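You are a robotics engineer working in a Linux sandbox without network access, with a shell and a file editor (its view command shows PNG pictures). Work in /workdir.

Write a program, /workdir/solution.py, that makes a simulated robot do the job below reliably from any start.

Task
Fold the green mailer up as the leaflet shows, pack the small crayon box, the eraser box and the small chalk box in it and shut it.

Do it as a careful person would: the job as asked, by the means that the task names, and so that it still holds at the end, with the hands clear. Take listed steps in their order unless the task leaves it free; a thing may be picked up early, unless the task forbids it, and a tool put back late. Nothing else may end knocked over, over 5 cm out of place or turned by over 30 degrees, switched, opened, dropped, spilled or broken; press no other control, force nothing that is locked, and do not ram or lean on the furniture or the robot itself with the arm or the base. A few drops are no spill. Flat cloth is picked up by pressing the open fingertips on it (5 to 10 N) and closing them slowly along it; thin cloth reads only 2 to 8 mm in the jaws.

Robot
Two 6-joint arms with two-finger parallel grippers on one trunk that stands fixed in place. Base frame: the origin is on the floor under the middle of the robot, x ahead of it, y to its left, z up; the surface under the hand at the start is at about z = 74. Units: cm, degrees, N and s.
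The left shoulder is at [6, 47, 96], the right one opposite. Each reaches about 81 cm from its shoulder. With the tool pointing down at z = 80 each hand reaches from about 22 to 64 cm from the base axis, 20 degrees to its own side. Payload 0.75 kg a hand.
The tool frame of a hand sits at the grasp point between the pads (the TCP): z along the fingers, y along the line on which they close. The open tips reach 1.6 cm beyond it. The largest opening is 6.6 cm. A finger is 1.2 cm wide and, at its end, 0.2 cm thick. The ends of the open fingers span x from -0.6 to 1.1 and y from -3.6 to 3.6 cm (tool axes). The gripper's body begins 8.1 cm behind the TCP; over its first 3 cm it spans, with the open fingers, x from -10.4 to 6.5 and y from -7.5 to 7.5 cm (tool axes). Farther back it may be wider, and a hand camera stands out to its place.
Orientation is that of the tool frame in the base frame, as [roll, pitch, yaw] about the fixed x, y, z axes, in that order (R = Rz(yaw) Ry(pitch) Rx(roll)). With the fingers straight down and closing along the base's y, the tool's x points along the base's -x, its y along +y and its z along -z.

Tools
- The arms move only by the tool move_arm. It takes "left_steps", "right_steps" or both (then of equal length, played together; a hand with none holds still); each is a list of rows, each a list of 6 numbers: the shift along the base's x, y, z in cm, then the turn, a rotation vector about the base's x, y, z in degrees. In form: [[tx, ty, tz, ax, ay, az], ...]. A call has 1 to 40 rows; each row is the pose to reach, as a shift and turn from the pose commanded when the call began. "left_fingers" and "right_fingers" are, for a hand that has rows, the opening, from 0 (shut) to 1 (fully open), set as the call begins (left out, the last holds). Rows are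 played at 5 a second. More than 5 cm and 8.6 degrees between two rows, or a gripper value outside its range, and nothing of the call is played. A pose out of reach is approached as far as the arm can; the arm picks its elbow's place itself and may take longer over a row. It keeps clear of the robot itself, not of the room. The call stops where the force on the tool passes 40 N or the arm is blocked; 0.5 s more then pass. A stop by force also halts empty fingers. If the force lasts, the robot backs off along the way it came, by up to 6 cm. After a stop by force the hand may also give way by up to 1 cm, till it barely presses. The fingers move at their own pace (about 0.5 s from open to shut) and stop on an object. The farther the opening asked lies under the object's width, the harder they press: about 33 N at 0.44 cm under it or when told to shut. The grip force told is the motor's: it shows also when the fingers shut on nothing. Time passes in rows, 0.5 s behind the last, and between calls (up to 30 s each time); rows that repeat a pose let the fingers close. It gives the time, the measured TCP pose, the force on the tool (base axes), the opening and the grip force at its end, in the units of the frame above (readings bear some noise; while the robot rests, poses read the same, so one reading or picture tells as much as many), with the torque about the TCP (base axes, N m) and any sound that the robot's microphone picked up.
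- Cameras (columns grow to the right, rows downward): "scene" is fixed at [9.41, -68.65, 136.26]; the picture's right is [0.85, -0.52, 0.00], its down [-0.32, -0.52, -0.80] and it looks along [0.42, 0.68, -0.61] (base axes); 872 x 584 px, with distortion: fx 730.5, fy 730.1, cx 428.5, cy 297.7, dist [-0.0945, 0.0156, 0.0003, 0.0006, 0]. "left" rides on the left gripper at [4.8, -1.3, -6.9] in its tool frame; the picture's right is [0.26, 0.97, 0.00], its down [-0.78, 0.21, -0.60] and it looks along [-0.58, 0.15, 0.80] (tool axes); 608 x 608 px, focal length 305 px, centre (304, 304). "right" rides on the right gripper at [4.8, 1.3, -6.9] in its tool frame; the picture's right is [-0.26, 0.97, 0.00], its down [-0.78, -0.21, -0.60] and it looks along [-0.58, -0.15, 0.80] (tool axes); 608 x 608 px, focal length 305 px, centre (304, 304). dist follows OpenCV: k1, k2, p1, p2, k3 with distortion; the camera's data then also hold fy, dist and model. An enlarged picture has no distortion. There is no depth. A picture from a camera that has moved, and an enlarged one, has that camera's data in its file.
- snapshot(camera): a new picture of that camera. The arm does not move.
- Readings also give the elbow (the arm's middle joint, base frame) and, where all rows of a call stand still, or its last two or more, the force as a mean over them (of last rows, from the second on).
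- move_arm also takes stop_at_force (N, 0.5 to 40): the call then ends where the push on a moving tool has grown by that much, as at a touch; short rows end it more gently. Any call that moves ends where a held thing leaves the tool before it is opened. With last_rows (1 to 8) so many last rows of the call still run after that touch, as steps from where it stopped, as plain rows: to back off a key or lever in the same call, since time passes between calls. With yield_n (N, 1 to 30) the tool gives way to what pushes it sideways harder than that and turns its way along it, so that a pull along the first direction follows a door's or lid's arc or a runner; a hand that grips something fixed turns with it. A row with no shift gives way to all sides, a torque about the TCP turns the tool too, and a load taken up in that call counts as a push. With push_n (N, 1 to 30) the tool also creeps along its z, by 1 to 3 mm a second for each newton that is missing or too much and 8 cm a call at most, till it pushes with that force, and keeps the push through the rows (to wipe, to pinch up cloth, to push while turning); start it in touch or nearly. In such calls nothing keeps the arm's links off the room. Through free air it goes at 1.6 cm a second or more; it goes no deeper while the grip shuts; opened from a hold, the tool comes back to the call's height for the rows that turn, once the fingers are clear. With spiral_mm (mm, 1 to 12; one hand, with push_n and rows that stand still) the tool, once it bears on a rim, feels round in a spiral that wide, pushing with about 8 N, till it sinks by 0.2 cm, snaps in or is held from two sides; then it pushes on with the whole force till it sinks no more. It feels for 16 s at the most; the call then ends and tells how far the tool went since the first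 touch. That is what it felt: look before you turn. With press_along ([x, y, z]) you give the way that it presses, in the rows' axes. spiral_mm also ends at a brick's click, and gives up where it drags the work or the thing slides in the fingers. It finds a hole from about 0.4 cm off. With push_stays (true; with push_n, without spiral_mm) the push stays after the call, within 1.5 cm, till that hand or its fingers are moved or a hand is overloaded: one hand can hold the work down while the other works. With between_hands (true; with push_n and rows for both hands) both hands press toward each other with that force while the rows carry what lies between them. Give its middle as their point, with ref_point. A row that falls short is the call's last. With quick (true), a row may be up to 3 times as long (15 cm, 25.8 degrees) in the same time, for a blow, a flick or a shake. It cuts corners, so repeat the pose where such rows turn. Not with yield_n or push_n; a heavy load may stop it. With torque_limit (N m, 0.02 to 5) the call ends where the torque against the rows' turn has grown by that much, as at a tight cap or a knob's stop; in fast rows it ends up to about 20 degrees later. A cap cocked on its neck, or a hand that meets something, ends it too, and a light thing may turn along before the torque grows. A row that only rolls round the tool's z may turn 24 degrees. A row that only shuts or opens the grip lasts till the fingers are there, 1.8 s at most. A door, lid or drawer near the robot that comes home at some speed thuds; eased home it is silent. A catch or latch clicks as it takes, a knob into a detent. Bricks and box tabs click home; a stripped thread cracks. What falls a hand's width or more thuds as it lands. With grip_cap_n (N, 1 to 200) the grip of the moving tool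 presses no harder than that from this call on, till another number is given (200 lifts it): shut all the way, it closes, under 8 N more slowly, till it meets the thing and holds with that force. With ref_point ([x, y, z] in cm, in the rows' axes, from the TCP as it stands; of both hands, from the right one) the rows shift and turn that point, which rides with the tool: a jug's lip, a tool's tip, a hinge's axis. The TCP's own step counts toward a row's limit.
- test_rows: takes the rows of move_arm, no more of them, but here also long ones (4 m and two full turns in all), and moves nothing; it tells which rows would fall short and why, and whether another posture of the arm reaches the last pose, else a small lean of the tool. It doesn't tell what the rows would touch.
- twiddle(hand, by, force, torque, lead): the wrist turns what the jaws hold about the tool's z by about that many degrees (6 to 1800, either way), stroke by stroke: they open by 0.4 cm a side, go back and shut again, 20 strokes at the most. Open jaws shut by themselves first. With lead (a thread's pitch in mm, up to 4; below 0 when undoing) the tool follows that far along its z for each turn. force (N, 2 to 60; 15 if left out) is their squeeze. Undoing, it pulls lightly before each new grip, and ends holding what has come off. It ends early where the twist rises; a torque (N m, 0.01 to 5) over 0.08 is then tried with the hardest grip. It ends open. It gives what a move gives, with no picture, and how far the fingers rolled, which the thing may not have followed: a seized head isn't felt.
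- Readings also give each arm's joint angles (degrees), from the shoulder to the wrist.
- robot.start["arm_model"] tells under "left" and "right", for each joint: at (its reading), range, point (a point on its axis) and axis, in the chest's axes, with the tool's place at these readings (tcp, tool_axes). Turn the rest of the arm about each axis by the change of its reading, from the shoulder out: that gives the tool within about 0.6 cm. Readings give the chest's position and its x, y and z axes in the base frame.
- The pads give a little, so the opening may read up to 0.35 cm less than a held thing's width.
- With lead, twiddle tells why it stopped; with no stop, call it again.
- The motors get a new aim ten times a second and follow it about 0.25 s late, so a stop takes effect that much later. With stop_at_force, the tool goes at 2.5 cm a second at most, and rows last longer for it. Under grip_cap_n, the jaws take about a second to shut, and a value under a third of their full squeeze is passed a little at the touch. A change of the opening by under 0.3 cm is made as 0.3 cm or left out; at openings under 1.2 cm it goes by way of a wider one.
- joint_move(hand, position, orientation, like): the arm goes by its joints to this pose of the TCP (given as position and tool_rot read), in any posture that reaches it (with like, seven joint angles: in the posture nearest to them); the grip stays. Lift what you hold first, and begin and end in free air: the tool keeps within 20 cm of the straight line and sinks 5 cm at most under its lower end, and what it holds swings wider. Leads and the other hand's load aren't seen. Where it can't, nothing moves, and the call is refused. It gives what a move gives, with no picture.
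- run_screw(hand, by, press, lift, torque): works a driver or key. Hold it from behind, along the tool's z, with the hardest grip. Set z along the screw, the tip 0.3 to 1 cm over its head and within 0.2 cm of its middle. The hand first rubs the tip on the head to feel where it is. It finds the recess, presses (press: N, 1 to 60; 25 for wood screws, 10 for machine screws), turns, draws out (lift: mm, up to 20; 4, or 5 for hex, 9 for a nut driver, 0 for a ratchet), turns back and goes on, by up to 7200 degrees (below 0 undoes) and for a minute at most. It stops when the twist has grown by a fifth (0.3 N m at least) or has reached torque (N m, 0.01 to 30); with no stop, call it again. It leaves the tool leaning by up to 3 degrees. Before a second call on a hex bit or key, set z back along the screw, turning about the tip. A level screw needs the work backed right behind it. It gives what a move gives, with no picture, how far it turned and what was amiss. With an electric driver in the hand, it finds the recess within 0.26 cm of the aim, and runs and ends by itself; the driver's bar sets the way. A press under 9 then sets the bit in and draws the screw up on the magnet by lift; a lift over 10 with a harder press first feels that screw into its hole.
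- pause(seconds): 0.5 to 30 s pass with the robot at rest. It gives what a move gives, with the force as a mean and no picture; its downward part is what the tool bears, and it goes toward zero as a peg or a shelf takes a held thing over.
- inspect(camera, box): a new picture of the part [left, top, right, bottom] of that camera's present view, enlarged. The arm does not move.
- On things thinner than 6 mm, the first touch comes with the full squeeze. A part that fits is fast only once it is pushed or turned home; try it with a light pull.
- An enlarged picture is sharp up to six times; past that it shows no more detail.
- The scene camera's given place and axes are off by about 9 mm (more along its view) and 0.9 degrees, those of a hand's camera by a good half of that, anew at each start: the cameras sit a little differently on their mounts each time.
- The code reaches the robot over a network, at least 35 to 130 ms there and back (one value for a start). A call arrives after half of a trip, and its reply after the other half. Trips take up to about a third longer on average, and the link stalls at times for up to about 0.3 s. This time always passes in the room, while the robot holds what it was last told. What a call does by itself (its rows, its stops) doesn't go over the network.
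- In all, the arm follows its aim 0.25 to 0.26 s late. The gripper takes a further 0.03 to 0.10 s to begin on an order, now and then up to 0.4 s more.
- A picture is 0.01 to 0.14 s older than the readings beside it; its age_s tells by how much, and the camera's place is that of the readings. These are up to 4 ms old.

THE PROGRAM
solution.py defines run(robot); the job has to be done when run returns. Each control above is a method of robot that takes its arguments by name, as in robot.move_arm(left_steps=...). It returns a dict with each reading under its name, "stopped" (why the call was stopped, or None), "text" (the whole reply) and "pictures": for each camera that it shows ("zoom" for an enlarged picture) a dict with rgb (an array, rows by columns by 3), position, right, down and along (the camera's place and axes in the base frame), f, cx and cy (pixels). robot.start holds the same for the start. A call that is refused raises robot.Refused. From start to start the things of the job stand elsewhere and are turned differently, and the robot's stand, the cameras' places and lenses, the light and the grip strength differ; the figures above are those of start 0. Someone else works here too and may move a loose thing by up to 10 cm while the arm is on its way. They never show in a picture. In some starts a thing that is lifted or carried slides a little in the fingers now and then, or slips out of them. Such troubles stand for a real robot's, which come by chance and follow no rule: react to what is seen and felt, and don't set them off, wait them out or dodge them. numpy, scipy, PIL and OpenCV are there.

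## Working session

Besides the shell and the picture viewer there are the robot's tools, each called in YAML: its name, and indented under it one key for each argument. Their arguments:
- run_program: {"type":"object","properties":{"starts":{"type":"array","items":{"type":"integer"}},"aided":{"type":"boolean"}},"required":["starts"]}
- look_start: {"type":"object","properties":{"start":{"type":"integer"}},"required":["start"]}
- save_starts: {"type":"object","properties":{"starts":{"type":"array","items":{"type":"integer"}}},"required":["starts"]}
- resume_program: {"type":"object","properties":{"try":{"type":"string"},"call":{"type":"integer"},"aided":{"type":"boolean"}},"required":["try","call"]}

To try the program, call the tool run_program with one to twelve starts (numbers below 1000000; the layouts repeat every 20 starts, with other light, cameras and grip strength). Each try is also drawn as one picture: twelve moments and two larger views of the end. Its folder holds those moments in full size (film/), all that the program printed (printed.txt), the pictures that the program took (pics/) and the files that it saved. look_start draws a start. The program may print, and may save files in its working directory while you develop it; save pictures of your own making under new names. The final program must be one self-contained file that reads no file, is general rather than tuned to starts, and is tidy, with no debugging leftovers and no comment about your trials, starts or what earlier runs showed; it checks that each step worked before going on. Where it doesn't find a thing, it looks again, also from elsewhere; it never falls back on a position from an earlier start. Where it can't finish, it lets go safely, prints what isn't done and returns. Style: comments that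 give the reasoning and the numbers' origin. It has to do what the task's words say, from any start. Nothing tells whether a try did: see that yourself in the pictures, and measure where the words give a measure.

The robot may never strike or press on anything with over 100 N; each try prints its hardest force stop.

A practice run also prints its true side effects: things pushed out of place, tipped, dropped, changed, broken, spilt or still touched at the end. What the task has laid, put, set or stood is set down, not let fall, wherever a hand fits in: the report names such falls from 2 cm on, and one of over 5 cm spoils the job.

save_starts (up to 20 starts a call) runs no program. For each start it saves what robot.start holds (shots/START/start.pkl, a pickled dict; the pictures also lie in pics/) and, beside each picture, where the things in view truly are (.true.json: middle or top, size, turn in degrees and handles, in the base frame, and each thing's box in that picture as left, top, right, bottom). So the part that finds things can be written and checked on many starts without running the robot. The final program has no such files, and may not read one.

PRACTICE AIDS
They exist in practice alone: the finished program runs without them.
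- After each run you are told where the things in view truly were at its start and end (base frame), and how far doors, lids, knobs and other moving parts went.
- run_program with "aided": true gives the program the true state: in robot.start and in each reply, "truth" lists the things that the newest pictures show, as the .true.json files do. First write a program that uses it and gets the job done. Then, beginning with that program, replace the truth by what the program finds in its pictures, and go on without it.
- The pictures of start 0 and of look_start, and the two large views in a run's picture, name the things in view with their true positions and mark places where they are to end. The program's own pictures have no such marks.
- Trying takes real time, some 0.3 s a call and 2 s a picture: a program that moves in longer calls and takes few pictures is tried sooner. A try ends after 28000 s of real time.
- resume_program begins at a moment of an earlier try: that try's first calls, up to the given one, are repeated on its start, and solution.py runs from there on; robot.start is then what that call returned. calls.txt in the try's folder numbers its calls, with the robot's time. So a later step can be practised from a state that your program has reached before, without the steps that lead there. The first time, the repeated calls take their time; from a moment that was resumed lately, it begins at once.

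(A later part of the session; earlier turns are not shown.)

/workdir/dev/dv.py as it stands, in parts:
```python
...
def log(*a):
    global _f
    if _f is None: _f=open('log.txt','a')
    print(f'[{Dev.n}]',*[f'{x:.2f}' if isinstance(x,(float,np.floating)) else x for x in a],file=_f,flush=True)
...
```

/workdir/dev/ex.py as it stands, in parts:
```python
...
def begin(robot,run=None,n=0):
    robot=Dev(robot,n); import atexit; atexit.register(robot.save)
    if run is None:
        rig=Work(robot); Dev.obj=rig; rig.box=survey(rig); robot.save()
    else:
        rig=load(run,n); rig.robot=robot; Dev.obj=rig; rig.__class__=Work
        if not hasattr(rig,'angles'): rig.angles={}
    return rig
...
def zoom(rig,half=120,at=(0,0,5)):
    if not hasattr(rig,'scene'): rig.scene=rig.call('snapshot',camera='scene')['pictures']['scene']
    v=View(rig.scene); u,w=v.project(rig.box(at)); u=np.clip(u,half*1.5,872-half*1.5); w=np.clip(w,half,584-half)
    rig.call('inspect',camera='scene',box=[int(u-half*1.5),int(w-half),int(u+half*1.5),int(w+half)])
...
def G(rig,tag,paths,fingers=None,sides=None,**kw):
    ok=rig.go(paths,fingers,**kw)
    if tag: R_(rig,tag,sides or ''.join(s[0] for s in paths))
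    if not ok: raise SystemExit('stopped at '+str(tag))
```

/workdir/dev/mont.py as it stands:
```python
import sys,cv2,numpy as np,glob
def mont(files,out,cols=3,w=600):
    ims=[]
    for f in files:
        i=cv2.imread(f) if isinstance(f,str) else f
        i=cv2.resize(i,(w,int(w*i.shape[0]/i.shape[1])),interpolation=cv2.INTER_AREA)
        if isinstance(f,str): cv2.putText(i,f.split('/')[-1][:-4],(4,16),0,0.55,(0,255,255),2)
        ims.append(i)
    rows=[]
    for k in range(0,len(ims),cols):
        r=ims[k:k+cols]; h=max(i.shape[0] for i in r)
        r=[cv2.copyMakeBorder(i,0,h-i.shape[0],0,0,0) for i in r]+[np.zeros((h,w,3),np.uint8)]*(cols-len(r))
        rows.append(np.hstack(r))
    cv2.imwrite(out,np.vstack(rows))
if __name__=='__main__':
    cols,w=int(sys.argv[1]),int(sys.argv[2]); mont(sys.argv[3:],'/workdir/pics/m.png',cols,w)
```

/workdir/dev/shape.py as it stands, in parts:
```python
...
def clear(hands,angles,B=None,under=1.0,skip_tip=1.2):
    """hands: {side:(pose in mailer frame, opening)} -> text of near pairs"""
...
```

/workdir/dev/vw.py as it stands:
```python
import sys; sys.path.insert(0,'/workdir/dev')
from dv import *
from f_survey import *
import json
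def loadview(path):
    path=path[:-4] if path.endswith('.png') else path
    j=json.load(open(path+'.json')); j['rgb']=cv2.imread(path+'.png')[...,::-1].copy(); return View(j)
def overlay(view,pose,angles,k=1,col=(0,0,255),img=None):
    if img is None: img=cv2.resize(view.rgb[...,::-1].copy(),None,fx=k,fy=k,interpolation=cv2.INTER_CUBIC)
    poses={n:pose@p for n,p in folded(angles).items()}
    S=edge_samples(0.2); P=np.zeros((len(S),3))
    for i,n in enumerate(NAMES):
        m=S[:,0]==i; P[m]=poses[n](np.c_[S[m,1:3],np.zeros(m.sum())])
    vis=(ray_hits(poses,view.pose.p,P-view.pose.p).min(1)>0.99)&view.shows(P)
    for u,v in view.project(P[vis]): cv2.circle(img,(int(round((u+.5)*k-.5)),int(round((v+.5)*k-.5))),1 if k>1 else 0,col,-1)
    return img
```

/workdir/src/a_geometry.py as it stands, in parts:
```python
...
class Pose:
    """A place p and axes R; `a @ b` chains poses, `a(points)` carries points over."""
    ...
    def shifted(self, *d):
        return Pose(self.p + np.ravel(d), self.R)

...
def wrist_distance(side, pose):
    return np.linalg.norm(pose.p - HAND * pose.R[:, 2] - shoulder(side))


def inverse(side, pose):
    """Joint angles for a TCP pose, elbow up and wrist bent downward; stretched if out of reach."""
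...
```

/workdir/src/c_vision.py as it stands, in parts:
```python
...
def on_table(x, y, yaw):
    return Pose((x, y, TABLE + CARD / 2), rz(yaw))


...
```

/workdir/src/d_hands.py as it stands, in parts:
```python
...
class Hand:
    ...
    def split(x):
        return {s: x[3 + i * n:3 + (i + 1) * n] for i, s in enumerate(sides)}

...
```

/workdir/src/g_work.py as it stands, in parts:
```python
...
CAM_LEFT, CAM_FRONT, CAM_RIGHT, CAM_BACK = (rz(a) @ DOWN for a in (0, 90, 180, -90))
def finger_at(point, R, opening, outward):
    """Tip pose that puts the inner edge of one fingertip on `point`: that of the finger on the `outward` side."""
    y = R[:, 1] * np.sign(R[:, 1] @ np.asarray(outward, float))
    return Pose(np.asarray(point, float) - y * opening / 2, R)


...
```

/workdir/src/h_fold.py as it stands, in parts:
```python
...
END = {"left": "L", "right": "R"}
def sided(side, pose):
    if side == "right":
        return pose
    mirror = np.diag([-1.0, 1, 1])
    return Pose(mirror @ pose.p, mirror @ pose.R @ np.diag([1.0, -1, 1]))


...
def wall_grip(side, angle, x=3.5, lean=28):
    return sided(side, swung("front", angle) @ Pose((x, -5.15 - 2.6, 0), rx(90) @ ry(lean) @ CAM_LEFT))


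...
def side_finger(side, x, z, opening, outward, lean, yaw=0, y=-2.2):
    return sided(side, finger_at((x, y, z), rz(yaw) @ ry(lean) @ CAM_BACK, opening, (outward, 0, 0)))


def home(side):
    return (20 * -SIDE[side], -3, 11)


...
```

View /workdir/pics/m.png

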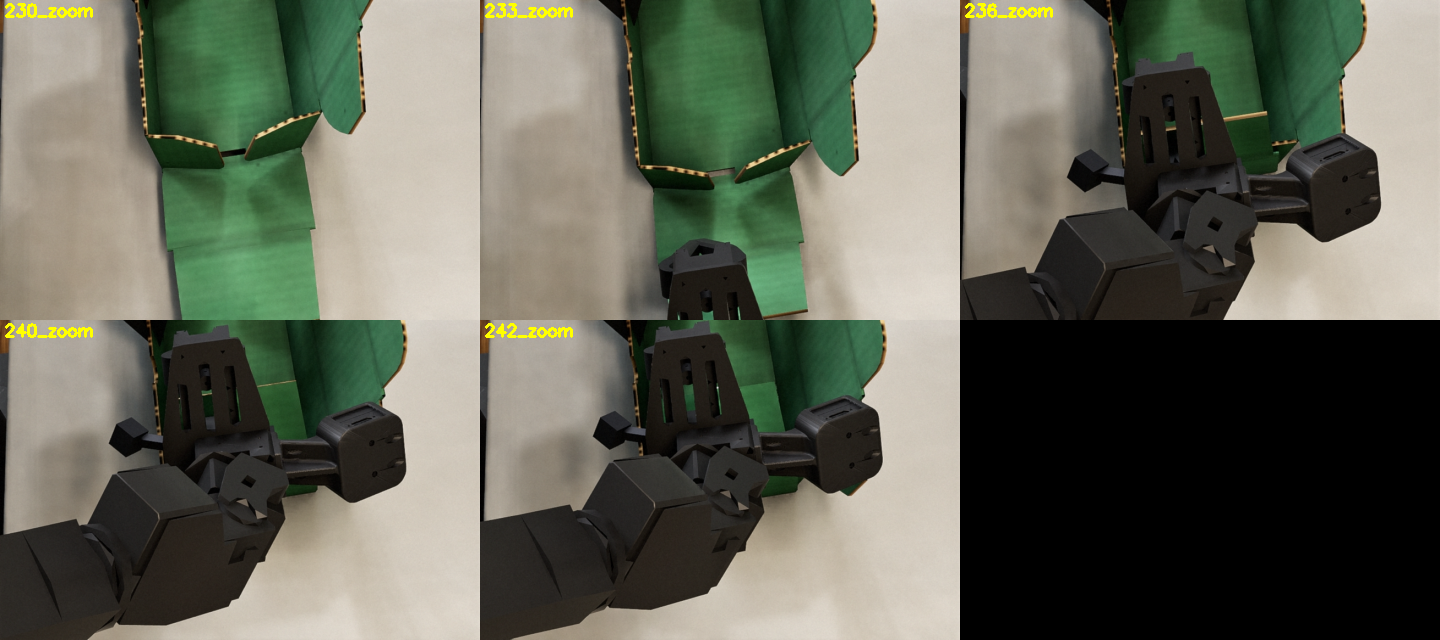

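```bash
cd /workdir; cat > /tmp/c1.py <<'E'
from shape import *
from h_fold import *
def S(side,x,z,w,lean,tilt,y,yaw=0): return sided(side,finger_at((x,y,z),rz(yaw)@rx(tilt)@ry(lean)@CAM_FRONT,w,(-1,0,0)))
base={'front':84,'back':88,'earFL':90,'earFR':90,'earBL':90,'earBR':90}
for side in ('right','left'):
  e=END[side]
  for y0 in (-12,-16,-20):
    B=on_table(37,y0,-90)
    for tilt,y in ((25,-0.5),(30,0)):
      print(side,y0,'tilt',tilt)
      for (x,z,w,lean,a) in ((14,9,6.6,25,(52,40,2)),(9,10,6.6,15,(90,20,5)),(6,7.5,6.6,0,(90,70,10)),(5.8,5.2,6.6,-3,(90,90,15)),(6,2.6,3.9,0,(90,90,50)),(8.5,2.4,0.95,0,(90,90,90))):
        A=dict(base); A.update({'outer'+e:a[0],'top'+e:a[1],'inner'+e:a[2]})
        T=S(side,x,z,w,lean,tilt,y)
        t=clear({side:(T,w),OTHER[side]:(wall_grip(OTHER[side],84,4.5),0.28)},A,B)
        t=' '.join(k for k in t.split(' ') if not (k.startswith(OTHER[side][0]+'.f') and 'front' in k))
        print('   ',x,z,inverse(side,B@T@NOMINAL_TIP.inv()).round(),round(wrist_distance(side,B@T@NOMINAL_TIP.inv())),t)
E
dev/py /tmp/c1.py
```

```text
right -12 tilt 25
    14 9 [ 21.   5. 143.  89.  15. -70.] 25 r REACH d25 q[  5. 143.  89.  15. -70.] l.f-1-earFL:0.2 l.f+1-earFL:0.6
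    9 10 [ 38.   5. 134. -12.  12.  46.] 29 r REACH d29 q[  5. 134. -12.  12.  46.] l.f-1-earFL:0.2 l.f+1-earFL:0.6
    6 7.5 [ 50.  14. 123. -38.  32.  81.] 34 l.f-1-earFL:0.2 l.f+1-earFL:0.6
    5.8 5.2 [ 51.  19. 121. -42.  33.  86.] 35 r.f+1-innerR:0.8 l.f-1-earFL:0.2 l.f+1-earFL:0.6
    6 2.6 [ 51.  23. 122. -47.  27.  93.] 35 r.f-1-earFR:0.9 r.f-1-outerR:0.6 r.f-1-topR:0.8 r.f+1-innerR:0.4 l.f-1-earFL:0.2 l.f+1-earFL:0.6
    8.5 2.4 [ 50.  23. 123. -49.  25.  94.] 34 r.f-1-earFR:0.4 r.f-1-earBR:0.8 r.f-1-outerR:0.1 r.f-1-topR:0.3 r.f-1-innerR:0.8 r.f+1-earFR:0.5 r.f+1-earBR:0.8 r.f+1-outerR:0.8 r.f+1-topR:0.3 r.f+1-innerR:0.1 l.f-1-earFL:0.2 l.f+1-earFL:0.6
right -12 tilt 30
    14 9 [ 22.   6. 145. 117.  15. -99.] 24 r REACH d24 q[  6. 145. 117.  15. -99.] l.f-1-earFL:0.2 l.f+1-earFL:0.6
    9 10 [ 39.   5. 136. -47.   8.  80.] 28 r REACH d28 q[  5. 136. -47.   8.  80.] l.f-1-earFL:0.2 l.f+1-earFL:0.6
    6 7.5 [ 51.  15. 125. -50.  30.  94.] 33 l.f-1-earFL:0.2 l.f+1-earFL:0.6
    5.8 5.2 [ 53.  19. 123. -53.  32.  99.] 34 r.f+1-innerR:0.7 l.f-1-earFL:0.2 l.f+1-earFL:0.6
    6 2.6 [ 53.  24. 123. -62.  27. 108.] 34 r.f-1-earFR:0.9 r.f-1-earBR:1.0 r.f-1-outerR:0.6 r.f-1-topR:0.8 r.f+1-innerR:0.3 l.f-1-earFL:0.2 l.f+1-earFL:0.6
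    8.5 2.4 [ 52.  24. 125. -65.  26. 110.] 33 r.f-1-earFR:0.4 r.f-1-earBR:0.5 r.f-1-outerR:0.1 r.f-1-topR:0.3 r.f-1-innerR:0.8 r.f+1-earFR:0.5 r.f+1-earBR:0.6 r.f+1-outerR:0.8 r.f+1-topR:0.3 r.f+1-innerR:0.1 l.f-1-earFL:0.2 l.f+1-earFL:0.6
right -16 tilt 25
    14 9 [ 12.   4. 145.  85.  20. -73.] 24 l.f-1-earFL:0.2 l.f+1-earFL:0.6
    9 10 [ 31.   2. 139.   5.  10.  23.] 27 r REACH d27 q[  2. 139.   5.  10.  23.] l.f-1-earFL:0.2 l.f+1-earFL:0.6
    6 7.5 [ 45.  10. 129. -40.  28.  79.] 31 l.f-1-earFL:0.2 l.f+1-earFL:0.6
    5.8 5.2 [ 47.  15. 128. -45.  29.  86.] 32 r.f+1-innerR:0.8 l.f-1-earFL:0.2 l.f+1-earFL:0.6
    6 2.6 [ 47.  20. 128. -54.  23.  95.] 32 r.f-1-earFR:0.9 r.f-1-outerR:0.6 r.f-1-topR:0.8 r.f+1-innerR:0.4 l.f-1-earFL:0.2 l.f+1-earFL:0.6
    8.5 2.4 [ 45.  20. 130. -56.  21.  97.] 31 r.f-1-earFR:0.4 r.f-1-earBR:0.8 r.f-1-outerR:0.1 r.f-1-topR:0.3 r.f-1-innerR:0.8 r.f+1-earFR:0.5 r.f+1-earBR:0.8 r.f+1-outerR:0.8 r.f+1-topR:0.3 r.f+1-innerR:0.1 l.f-1-earFL:0.2 l.f+1-earFL:0.6
right -16 tilt 30
    14 9 [ 12.   4. 147. 106.  19. -96.] 23 l.f-1-earFL:0.2 l.f+1-earFL:0.6
    9 10 [ 32.   2. 141. -29.   4.  56.] 26 r REACH d26 q[  2. 141. -29.   4.  56.] l.f-1-earFL:0.2 l.f+1-earFL:0.6
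    6 7.5 [ 47.  11. 132. -55.  26.  94.] 30 l.f-1-earFL:0.2 l.f+1-earFL:0.6
    5.8 5.2 [ 49.  16. 130. -59.  28. 101.] 31 r.f+1-innerR:0.7 l.f-1-earFL:0.2 l.f+1-earFL:0.6
    6 2.6 [ 48.  21. 130. -71.  23. 113.] 31 r.f-1-earFR:0.9 r.f-1-earBR:1.0 r.f-1-outerR:0.6 r.f-1-topR:0.8 r.f+1-innerR:0.3 l.f-1-earFL:0.2 l.f+1-earFL:0.6
    8.5 2.4 [ 47.  20. 132. -74.  22. 116.] 30 r.f-1-earFR:0.4 r.f-1-earBR:0.5 r.f-1-outerR:0.1 r.f-1-topR:0.3 r.f-1-innerR:0.8 r.f+1-earFR:0.5 r.f+1-earBR:0.6 r.f+1-outerR:0.8 r.f+1-topR:0.3 r.f+1-innerR:0.1 l.f-1-earFL:0.2 l.f+1-earFL:0.6
right -20 tilt 25
    14 9 [  2.   3. 146.  79.  25. -76.] 23 l.f-1-earFL:0.2 l.f+1-earFL:0.6
    9 10 [ 22.  -1. 143.  27.  11.  -6.] 25 r REACH d25 q[ -1. 143.  27.  11.  -6.] l.f-1-earFL:0.2 l.f+1-earFL:0.6
    6 7.5 [ 39.   7. 135. -42.  24.  76.] 28 l.f-1-earFL:0.2 l.f+1-earFL:0.6
    5.8 5.2 [ 41.  12. 134. -49.  25.  86.] 29 r.f+1-innerR:0.8 l.f-1-earFL:0.2 l.f+1-earFL:0.6
    6 2.6 [ 41.  17. 134. -61.  19.  98.] 29 r.f-1-earFR:0.9 r.f-1-outerR:0.6 r.f-1-topR:0.8 r.f+1-innerR:0.4 l.f-1-earFL:0.2 l.f+1-earFL:0.6
    8.5 2.4 [ 40.  17. 136. -65.  17. 101.] 28 r.f-1-earFR:0.4 r.f-1-earBR:0.8 r.f-1-outerR:0.1 r.f-1-topR:0.3 r.f-1-innerR:0.8 r.f+1-earFR:0.5 r.f+1-earBR:0.8 r.f+1-outerR:0.8 r.f+1-topR:0.3 r.f+1-innerR:0.1 r REACH d28 q[ 17. 136. -65.  17. 101.] l.f-1-earFL:0.2 l.f+1-earFL:0.6
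right -20 tilt 30
    14 9 [  2.   4. 148.  96.  24. -94.] 22 l.f-1-earFL:0.2 l.f+1-earFL:0.6
    9 10 [ 23.  -1. 145.  45.   4. -25.] 24 r REACH d24 q[ -1. 145.  45.   4. -25.] l.f-1-earFL:0.2 l.f+1-earFL:0.6
    6 7.5 [ 41.   7. 137. -59.  22.  94.] 27 l.f-1-earFL:0.2 l.f+1-earFL:0.6
    5.8 5.2 [ 43.  12. 136. -66.  25. 103.] 28 r.f+1-innerR:0.7 l.f-1-earFL:0.2 l.f+1-earFL:0.6
    6 2.6 [ 43.  18. 136. -82.  20. 120.] 28 r.f-1-earFR:0.9 r.f-1-earBR:1.0 r.f-1-outerR:0.6 r.f-1-topR:0.8 r.f+1-innerR:0.3 l.f-1-earFL:0.2 l.f+1-earFL:0.6
    8.5 2.4 [ 41.  18. 138. -87.  19. 124.] 27 r.f-1-earFR:0.4 r.f-1-earBR:0.5 r.f-1-outerR:0.1 r.f-1-topR:0.3 r.f-1-innerR:0.8 r.f+1-earFR:0.5 r.f+1-earBR:0.6 r.f+1-outerR:0.8 r.f+1-topR:0.3 r.f+1-innerR:0.1 l.f-1-earFL:0.2 l.f+1-earFL:0.6
left -12 tilt 25
    14 9 [ 55.  26. 108. -19.  13.  66.] 40 l REACH d40 q[ 26. 108. -19.  13.  66.] r.f-1-earFR:0.6 r.f+1-earFR:0.2
    9 10 [ 62.  33.  89. -24.  35.  75.] 47 r.f-1-earFR:0.6 r.f+1-earFR:0.2
    6 7.5 [ 66.  47.  63. -26.  62.  77.] 54 r.f-1-earFR:0.6 r.f+1-earFR:0.2
    5.8 5.2 [ 67.  52.  59. -27.  65.  78.] 56 l.f-1-innerL:0.8 r.f-1-earFR:0.6 r.f+1-earFR:0.2
    6 2.6 [ 67.  55.  59. -27.  59.  80.] 55 l.f-1-innerL:0.4 l.f+1-earFL:0.9 l.f+1-outerL:0.6 l.f+1-topL:0.8 r.f-1-earFR:0.6 r.f+1-earFR:0.2
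    8.5 2.4 [ 67.  53.  63. -28.  57.  80.] 55 l.f-1-earFL:0.5 l.f-1-earBL:0.8 l.f-1-outerL:0.8 l.f-1-topL:0.3 l.f-1-innerL:0.1 l.f+1-earFL:0.4 l.f+1-earBL:0.8 l.f+1-outerL:0.1 l.f+1-topL:0.3 l.f+1-innerL:0.8 r.f-1-earFR:0.6 r.f+1-earFR:0.2
left -12 tilt 30
    14 9 [ 56.  26. 109. -48.  11.  94.] 40 l REACH d40 q[ 26. 109. -48.  11.  94.] r.f-1-earFR:0.6 r.f+1-earFR:0.2
    9 10 [ 63.  33.  90. -34.  33.  84.] 47 r.f-1-earFR:0.6 r.f+1-earFR:0.2
    6 7.5 [ 68.  47.  66. -32.  60.  82.] 54 r.f-1-earFR:0.6 r.f+1-earFR:0.2
    5.8 5.2 [ 68.  52.  61. -33.  63.  83.] 55 l.f-1-innerL:0.7 r.f-1-earFR:0.6 r.f+1-earFR:0.2
    6 2.6 [ 68.  54.  61. -33.  57.  85.] 55 l.f-1-innerL:0.3 l.f+1-earFL:0.9 l.f+1-earBL:1.0 l.f+1-outerL:0.6 l.f+1-topL:0.8 r.f-1-earFR:0.6 r.f+1-earFR:0.2
    8.5 2.4 [ 68.  53.  65. -34.  55.  86.] 54 l.f-1-earFL:0.5 l.f-1-earBL:0.6 l.f-1-outerL:0.8 l.f-1-topL:0.3 l.f-1-innerL:0.1 l.f+1-earFL:0.4 l.f+1-earBL:0.5 l.f+1-outerL:0.1 l.f+1-topL:0.3 l.f+1-innerL:0.8 r.f-1-earFR:0.6 r.f+1-earFR:0.2
left -16 tilt 25
    14 9 [ 58.  30.  99. -20.  17.  69.] 44 l REACH d44 q[ 30.  99. -20.  17.  69.] r.f-1-earFR:0.6 r.f+1-earFR:0.2
    9 10 [ 64.  39.  77. -23.  41.  74.] 51 r.f-1-earFR:0.6 r.f+1-earFR:0.2
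    6 7.5 [ 68.  57.  44. -25.  71.  75.] 58 l REACH d58 q[ 57.  44. -25.  71.  75.] r.f-1-earFR:0.6 r.f+1-earFR:0.2
    5.8 5.2 [ 69.  63.  36. -25.  76.  74.] 59 l.f-1-innerL:0.8 l REACH d59 q[ 63.  36. -25.  76.  74.] r.f-1-earFR:0.6 r.f+1-earFR:0.2
    6 2.6 [ 69.  66.  36. -25.  70.  75.] 59 l.f-1-innerL:0.4 l.f+1-earFL:0.9 l.f+1-outerL:0.6 l.f+1-topL:0.8 l REACH d59 q[ 66.  36. -25.  70.  75.] r.f-1-earFR:0.6 r.f+1-earFR:0.2
    8.5 2.4 [ 68.  62.  44. -25.  66.  77.] 58 l.f-1-earFL:0.5 l.f-1-earBL:0.8 l.f-1-outerL:0.8 l.f-1-topL:0.3 l.f-1-innerL:0.1 l.f+1-earFL:0.4 l.f+1-earBL:0.8 l.f+1-outerL:0.1 l.f+1-topL:0.3 l.f+1-innerL:0.8 l REACH d58 q[ 62.  44. -25.  66.  77.] r.f-1-earFR:0.6 r.f+1-earFR:0.2
left -16 tilt 30
    14 9 [ 59.  30. 101. -40.  15.  88.] 43 l REACH d43 q[ 30. 101. -40.  15.  88.] r.f-1-earFR:0.6 r.f+1-earFR:0.2
    9 10 [ 65.  39.  79. -31.  39.  81.] 50 r.f-1-earFR:0.6 r.f+1-earFR:0.2
    6 7.5 [ 69.  56.  47. -30.  68.  79.] 58 r.f-1-earFR:0.6 r.f+1-earFR:0.2
    5.8 5.2 [ 70.  62.  40. -31.  72.  78.] 59 l.f-1-innerL:0.7 l REACH d59 q[ 62.  40. -31.  72.  78.] r.f-1-earFR:0.6 r.f+1-earFR:0.2
    6 2.6 [ 70.  65.  40. -31.  67.  80.] 59 l.f-1-innerL:0.3 l.f+1-earFL:0.9 l.f+1-earBL:1.0 l.f+1-outerL:0.6 l.f+1-topL:0.8 l REACH d59 q[ 65.  40. -31.  67.  80.] r.f-1-earFR:0.6 r.f+1-earFR:0.2
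    8.5 2.4 [ 69.  62.  46. -31.  64.  81.] 58 l.f-1-earFL:0.5 l.f-1-earBL:0.6 l.f-1-outerL:0.8 l.f-1-topL:0.3 l.f-1-innerL:0.1 l.f+1-earFL:0.4 l.f+1-earBL:0.5 l.f+1-outerL:0.1 l.f+1-topL:0.3 l.f+1-innerL:0.8 r.f-1-earFR:0.6 r.f+1-earFR:0.2
left -20 tilt 25
    14 9 [ 61.  35.  89. -19.  22.  71.] 47 r.f-1-earFR:0.6 r.f+1-earFR:0.2
    9 10 [ 66.  46.  64. -21.  48.  73.] 54 r.f-1-earFR:0.6 r.f+1-earFR:0.2
    6 7.5 [ 69.  74.  11. -23.  86.  69.] 62 l REACH d62 q[ 74.  11. -23.  86.  69.] r.f-1-earFR:0.6 r.f+1-earFR:0.2
    5.8 5.2 [ 70.  76.  11. -25.  87.  71.] 63 l.f-1-innerL:0.8 l REACH d63 q[ 76.  11. -25.  87.  71.] r.f-1-earFR:0.6 r.f+1-earFR:0.2
    6 2.6 [ 70.  78.  11. -24.  82.  71.] 63 l.f-1-innerL:0.4 l.f+1-earFL:0.9 l.f+1-outerL:0.6 l.f+1-topL:0.8 l REACH d63 q[ 78.  11. -24.  82.  71.] r.f-1-earFR:0.6 r.f+1-earFR:0.2
    8.5 2.4 [ 70.  78.  11. -24.  82.  71.] 62 l.f-1-earFL:0.5 l.f-1-earBL:0.8 l.f-1-outerL:0.8 l.f-1-topL:0.3 l.f-1-innerL:0.1 l.f+1-earFL:0.4 l.f+1-earBL:0.8 l.f+1-outerL:0.1 l.f+1-topL:0.3 l.f+1-innerL:0.8 l REACH d62 q[ 78.  11. -24.  82.  71.] r.f-1-earFR:0.6 r.f+1-earFR:0.2
left -20 tilt 30
    14 9 [ 62.  36.  91. -35.  20.  84.] 47 r.f-1-earFR:0.6 r.f+1-earFR:0.2
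    9 10 [ 67.  46.  66. -29.  45.  79.] 54 r.f-1-earFR:0.6 r.f+1-earFR:0.2
    6 7.5 [ 70.  74.  11. -28.  84.  71.] 61 l REACH d61 q[ 74.  11. -28.  84.  71.] r.f-1-earFR:0.6 r.f+1-earFR:0.2
    5.8 5.2 [ 71.  76.  11. -29.  85.  72.] 63 l.f-1-innerL:0.7 l REACH d63 q[ 76.  11. -29.  85.  72.] r.f-1-earFR:0.6 r.f+1-earFR:0.2
    6 2.6 [ 71.  79.  11. -29.  80.  73.] 62 l.f-1-innerL:0.3 l.f+1-earFL:0.9 l.f+1-earBL:1.0 l.f+1-outerL:0.6 l.f+1-topL:0.8 l REACH d62 q[ 79.  11. -29.  80.  73.] r.f-1-earFR:0.6 r.f+1-earFR:0.2
    8.5 2.4 [ 71.  79.  11. -29.  80.  73.] 62 l.f-1-earFL:0.5 l.f-1-earBL:0.6 l.f-1-outerL:0.8 l.f-1-topL:0.3 l.f-1-innerL:0.1 l.f+1-earFL:0.4 l.f+1-earBL:0.5 l.f+1-outerL:0.1 l.f+1-topL:0.3 l.f+1-innerL:0.8 l REACH d62 q[ 79.  11. -29.  80.  73.] r.f-1-earFR:0.6 r.f+1-earFR:0.2
```

```bash
cd /workdir; cat > solution.py <<'E'
import sys; sys.path.insert(0,'/workdir/dev')
from ex import *
def run(robot):
    rig=begin(robot,'036',179)
    F=lambda x,z,w=5.0,lean=45: finger_at((x,-1.5,z),ry(lean)@CAM_FRONT,w,(1,0,0))
    grip=wall_grip('left',84)
    tilt=lambda a: Pose((-9.3,0,0),ry(-a))@Pose((9.3,0,0))@grip
    N=lambda x,y: Pose((x,y,11),ry(45)@CAM_FRONT)
    try:
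        G(rig,'npre',{'right':rig.via('right',home('right'),N(19,12))+[N(11.5,12)]},free=True)
        G(rig,'nudge',{'right':N(11.5,5.7)},step=1.5,rest=10); zoom(rig,90,(9,1,8))
        G(rig,'nback',{'right':[N(11.5,10),N(19,10),F(25,2.2)]},step=2.5,free=True)
        G(rig,'tilt',{'left':tilt(8),'right':F(25,2.2)},{'right':5.0},step=1)
        G(rig,'in',{'right':F(19.6,2.4)},step=1.5)
        arc=lambda a: F(9.3+10.3*cos(a),10.3*sin(a))
        G(rig,'level',{'right':arc(20),'left':grip.shifted(0,0,-1.2)},step=1)
        d=rig.box.inv()(rig.hands['left'].tip.p)-grip.p; log('shift',d)
        aim=rig.hands['left'].aim
        rig.box=rig.box@Pose((d[0],d[1],0))
        G(rig,'90',{'right':[arc(a) for a in (35,55,70,88)]},step=2)
        arc2=lambda a,r: F(9.3-r*sin(a),5.84+r*cos(a))
        G(rig,'t55',{'right':[arc2(a,4.5) for a in (15,30,45,55)]},step=1.5)
        G(rig,'t78',{'right':[arc2(a,4.6) for a in (67,78)]},step=1.5); 
        G(rig,'t90',{'right':[arc2(a,4.6) for a in (90,)]},step=1.5,rest=20); zoom(rig,90,(9,1,6))
        G(rig,'ret',{'right':[arc2(55,4.5),F(9.3,9.5),F(14,8),F(19,8)]},step=2,free=True); zoom(rig,90,(9,1,6))
        S=lambda x,z,w=6.6,lean=0,yaw=0: side_finger('right',x,z,w,-1,lean,yaw,-1.5)
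        G(rig,'S pre',{'right':rig.via('right',home('right'),S(16,8.6,6.6,10,-20))},{'right':6.6},free=True)
        G(rig,'S 8.3',{'right':[S(12,8.6,6.6,10,-12),S(8.3,8.6,6.6,5)]},step=1.5)
        G(rig,'S 6.2',{'right':[S(6.2,8.0)]},step=1.5)
        G(rig,'S 6.3',{'right':[S(5.8,6.3,6.6,-5)]},step=1.5)
        G(rig,'S 5.2',{'right':[S(5.8,5.2,6.6,-3)]},step=1.5)
        G(rig,'3.9',{'right':S(5.8,5.0,3.9)},{'right':3.9},step=1)
        G(rig,'down',{'right':S(6.0,2.6,3.9)},step=1); zoom(rig,70,(9,1,5))
        G(rig,'2.4',{'right':S(7.3,2.4,2.4)},{'right':2.4},step=1)
        G(rig,'shut',{'right':S(8.5,2.4,0.95)},{'right':0},step=1,rest=5); zoom(rig,70,(9,1,5))
    except SystemExit as e: log(e)
E
```

```text
(no output)
```

resume_program:
  try: "036_start2"
  call: 179
  aided: true

```text
start 2: the program ran to its end; ended at 570 s after 23 calls; force stops 0; side effects: kit mailer front is still touched; kit mailer right side is still touched; kit mailer right inner is still touched; picture: runs/040_start2/film.png
truly, at the start (base frame, cm): green mailer middle [34.3, -12.4, 74.1], turned -92.0 degrees; small crayon box middle [48.3, 23.2, 75.2], turned -99.0 degrees; green mailer inside top [34.7, -12.4, 74.3], turned -92.0 degrees; eraser box middle [39.9, 25.0, 75.2], turned -99.0 degrees; small chalk box middle [32.1, 26.8, 75.2], turned -99.0 degrees; green mailer left front ear middle [26.8, -0.9, 74.1], turned to -0.0 degrees (shut 90.0, open 0.0); green mailer front wall middle [26.3, -12.2, 74.1], turned to 0.0 degrees (shut 90.0, open 0.0); green mailer left outer wall middle [34.7, -0.1, 74.1], turned to -0.0 degrees (shut 90.0, open 0.0); green mailer left wall top middle [34.8, 3.1, 74.1], turned to -0.0 degrees (shut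 90.0, open 0.0); green mailer left inner wall middle [34.9, 6.2, 74.1], turned to -0.0 degrees (shut 90.0, open 0.0); green mailer left back ear middle [42.6, -1.4, 74.1], turned to 0.0 degrees (shut 90.0, open 0.0); green mailer back wall middle [42.4, -12.6, 74.1], turned to -0.0 degrees (shut 90.0, open 0.0); green mailer right front ear middle [26.1, -23.4, 74.1], turned to -0.0 degrees (shut 90.0, open 0.0); green mailer right outer wall middle [34.0, -24.6, 74.1], turned to -0.0 degrees (shut 90.0, open 0.0); supply tray middle [39.9, 25.0, 74.5], turned -102.0 degrees; green mailer right wall top middle [33.9, -27.9, 74.1], turned to -0.0 degrees (shut 90.0, open 0.0)
truly, at the end (base frame, cm): green mailer middle [36.5, -14.4, 74.1], turned -87.0 degrees; small crayon box middle [48.3, 23.2, 75.2], turned -99.0 degrees; green mailer inside top [36.9, -14.4, 74.3], turned -87.0 degrees; eraser box middle [39.9, 25.0, 75.2], turned -99.0 degrees; small chalk box middle [32.1, 26.8, 75.2], turned -99.0 degrees; green mailer right inner wall middle [36.8, -21.8, 77.9], turned to 97.0 degrees (shut 90.0, open 0.0); green mailer right wall top middle [36.9, -23.4, 80.2], turned to 55.1 degrees (shut 90.0, open 0.0); green mailer right front ear middle [33.7, -23.5, 77.1], turned to 89.4 degrees (shut 90.0, open 0.0); green mailer right outer wall middle [36.9, -23.7, 77.1], turned to 89.6 degrees (shut 90.0, open 0.0); green mailer front wall middle [31.0, -14.6, 77.0], turned to 83.5 degrees (shut 90.0, open 0.0); green mailer left front ear middle [32.8, -5.1, 77.1], turned to 78.4 degrees (shut 90.0, open 0.0); green mailer right back ear middle [40.6, -23.1, 77.4], turned to 91.3 degrees (shut 90.0, open 0.0); green mailer left outer wall middle [36.0, -2.1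, 74.2], turned to 0.8 degrees (shut 90.0, open 0.0); green mailer left back ear middle [39.9, -4.6, 77.4], turned to 73.6 degrees (shut 90.0, open 0.0); green mailer back wall middle [42.4, -14.1, 77.0], turned to 75.1 degrees (shut 90.0, open 0.0); green mailer right lid wing middle [44.8, -24.3, 84.6], turned to 1.4 degrees (shut 90.0, open 0.0)
truly, parts that move: green mailer left front ear turns from 90 (shut) to 0 (open) degrees: -0 at the start, -0 to 78.5 on the way, 78.4 at the end; green mailer front wall turns from 90 (shut) to 0 (open) degrees: 0 at the start, 0 to 84.2 on the way, 83.5 at the end; green mailer left outer wall turns from 90 (shut) to 0 (open) degrees: -0 at the start, -0 to 6.9 on the way, 0.8 at the end; green mailer left wall top turns from 90 (shut) to 0 (open) degrees: -0 at the start, -0 to 0.7 on the way, 0.7 at the end; green mailer left inner wall turns from 90 (shut) to 0 (open) degrees: -0 at the start, -0 to -0 on the way, -0 at the end; green mailer left back ear turns from 90 (shut) to 0 (open) degrees: 0 at the start, 0 to 73.6 on the way, 73.6 at the end; green mailer back wall turns from 90 (shut) to 0 (open) degrees: -0 at the start, -0 to 91.7 on the way, 75.1 at the end; green mailer right front ear turns from 90 (shut) to 0 (open) degrees: -0 at the start, -0 to 90.7 on the way, 89.4 at the end
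```

```bash
cd /workdir; dev/lg 250; d=$(ls -d runs/[0-9]*|tail -1); python3 dev/mont.py 3 480 $d/pics/*zoom.png
```

```text
040_start2
[180] npre r e[0. 0. 0.] t0 F[1. -3. 1.] w0.0 g26 (36.1, -13.6, 74.2, -87.0, 1) front=83 back=74 earFL=78 earBL=74 earFR=78 earBR=77
[181] nudge r e[-0. 0.1 0.] t0 F[-0. 4. -2.] w0.0 g26 (36.1, -13.7, 74.2, -88.0, 1) front=83 back=92 earFL=78 earBL=74 earFR=78 earBR=77 wingR=2
[183] nback r e[0. 0. 0.] t0 F[1. 1. 2.] w0.0 g26 (36.1, -13.7, 74.2, -88.0, 1) front=83 back=79 earFL=78 earBL=74 earFR=78
[184] tilt l e[0.1 -0. -0.1] t0 F[6. 2. -3.] w0.18 g33 | r e[0.1 0. -0.] t0 F[-0. 1. -0.] w5.0 g0 (36.1, -13.6, 75.4, -88.0, 7) front=84 back=78 earFL=78 earBL=74 outerL=7 earFR=78
[185] in r e[0. 0. -0.1] t0 F[0. 3. -3.] w5.0 g0 (36.1, -13.6, 75.4, -88.0, 7) front=84 back=78 earFL=78 earBL=74 outerL=7 earFR=78 earBR=77
[186] level l e[0.6 0.3 1.2] t1 F[-7. -3. 8.] w0.18 g33 | r e[0.1 0. -0.1] t1 F[2. 3. -3.] w5.02 g0 (36.5, -14.2, 74.2, -87.0, 0) front=84 back=78 earFL=78 earBL=74 earFR=78 earBR=77 outerR=17 topR=8 innerR=7 wingR=2
[186] shift [0.63 0.29 -0.02]
[187] 90 r e[0.2 -0.1 -0.] t0 F[1. 0. -2.] w5.02 g1 (36.5, -14.2, 74.1, -87.0, 0) front=84 back=75 earFL=78 earBL=74 earFR=88 earBR=86 outerR=81 topR=8 innerR=7 wingR=2
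[188] t55 r e[0.1 0.1 0.1] t0 F[4. -3. 3.] w5.0 g0 (36.5, -14.2, 74.1, -87.0, 0) front=84 earFL=78 earBL=74 earFR=90 earBR=92 outerR=90 topR=39 innerR=15 wingR=2
[189] t78 r e[0.1 0.1 0.1] t0 F[4. -3. 3.] w5.0 g0 (36.5, -14.2, 74.1, -87.0, 0) front=84 earFL=78 earBL=74 earFR=90 earBR=95 outerR=90 topR=62 innerR=18
[190] t90 r e[-0.1 0.2 0.1] t1 F[2. -2. 3.] w4.99 g0 (36.5, -14.2, 74.1, -87.0, 0) front=84 back=76 earFL=78 earBL=74 earFR=90 earBR=97 outerR=90 topR=67 innerR=27
[192] ret r e[0. 0. 0.] t0 F[-0. 3. -2.] w5.0 g0 (36.5, -14.2, 74.1, -87.0, 0) front=84 back=76 earFL=78 earBL=74 earFR=81 outerR=50 topR=36 innerR=12
[194] S pre r e[0. 0. 0.] t0 F[0. 1. 2.] w6.61 g0 (36.5, -14.3, 74.1, -87.0, 0) front=84 back=76 earFL=78 earBL=74 earFR=81 earBR=77 outerR=50 topR=36 innerR=12
[195] S 8.3 r e[0.1 0.1 0.1] t1 F[3. -3. 1.] w6.59 g0 (36.5, -14.3, 74.1, -87.0, 0) front=84 back=74 earFL=78 earBL=74 earFR=87 earBR=84 outerR=75 topR=45 innerR=14
[196] S 6.2 r e[0.1 0.2 0.1] t0 F[3. -4. 1.] w6.59 g0 (36.5, -14.3, 74.1, -87.0, 0) front=84 back=74 earFL=78 earBL=74 earFR=89 earBR=88 outerR=87 topR=47 innerR=15
[197] S 6.3 r e[-0.1 0.2 0.2] t1 F[3. -3. 3.] w6.61 g0 (36.5, -14.3, 74.1, -87.0, 0) front=84 back=74 earFL=78 earBL=74 earFR=89 earBR=88 outerR=87 topR=65 innerR=21
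[198] S 5.2 r e[-0.2 0.3 0.3] t1 F[-2. 0. 4.] w6.61 g0 (36.5, -14.3, 74.1, -87.0, 0) front=84 back=74 earFL=78 earBL=74 earFR=89 earBR=89 outerR=87 topR=69 innerR=32
[199] 3.9 r e[-0.2 0.2 0.3] t1 F[4. -2. 4.] w3.92 g1 (36.5, -14.4, 74.1, -88.0, 0) front=84 back=75 earFL=78 earBL=74 earFR=91 earBR=99 outerR=90 topR=70 innerR=32
[200] down r e[-0.3 0.4 0.4] t1 F[-1. 1. 4.] w3.92 g0 (36.5, -14.4, 74.1, -88.0, 0) front=84 back=75 earFL=78 earBL=74 earFR=90 earBR=96 outerR=90 topR=64 innerR=71
[202] STOPPED stopped in row 2 (right hand): the held thing left the tool; the commanded pose is now the measured one
[202] 2.4 r e[0. 0. 0.] t0 F[-1. 1. 1.] w2.56 g1 (36.5, -14.4, 74.1, -87.0, 0) front=84 back=75 earFL=78 earBL=74 earFR=89 earBR=91 outerR=90 topR=55 innerR=97
[202] stopped at 2.4
```

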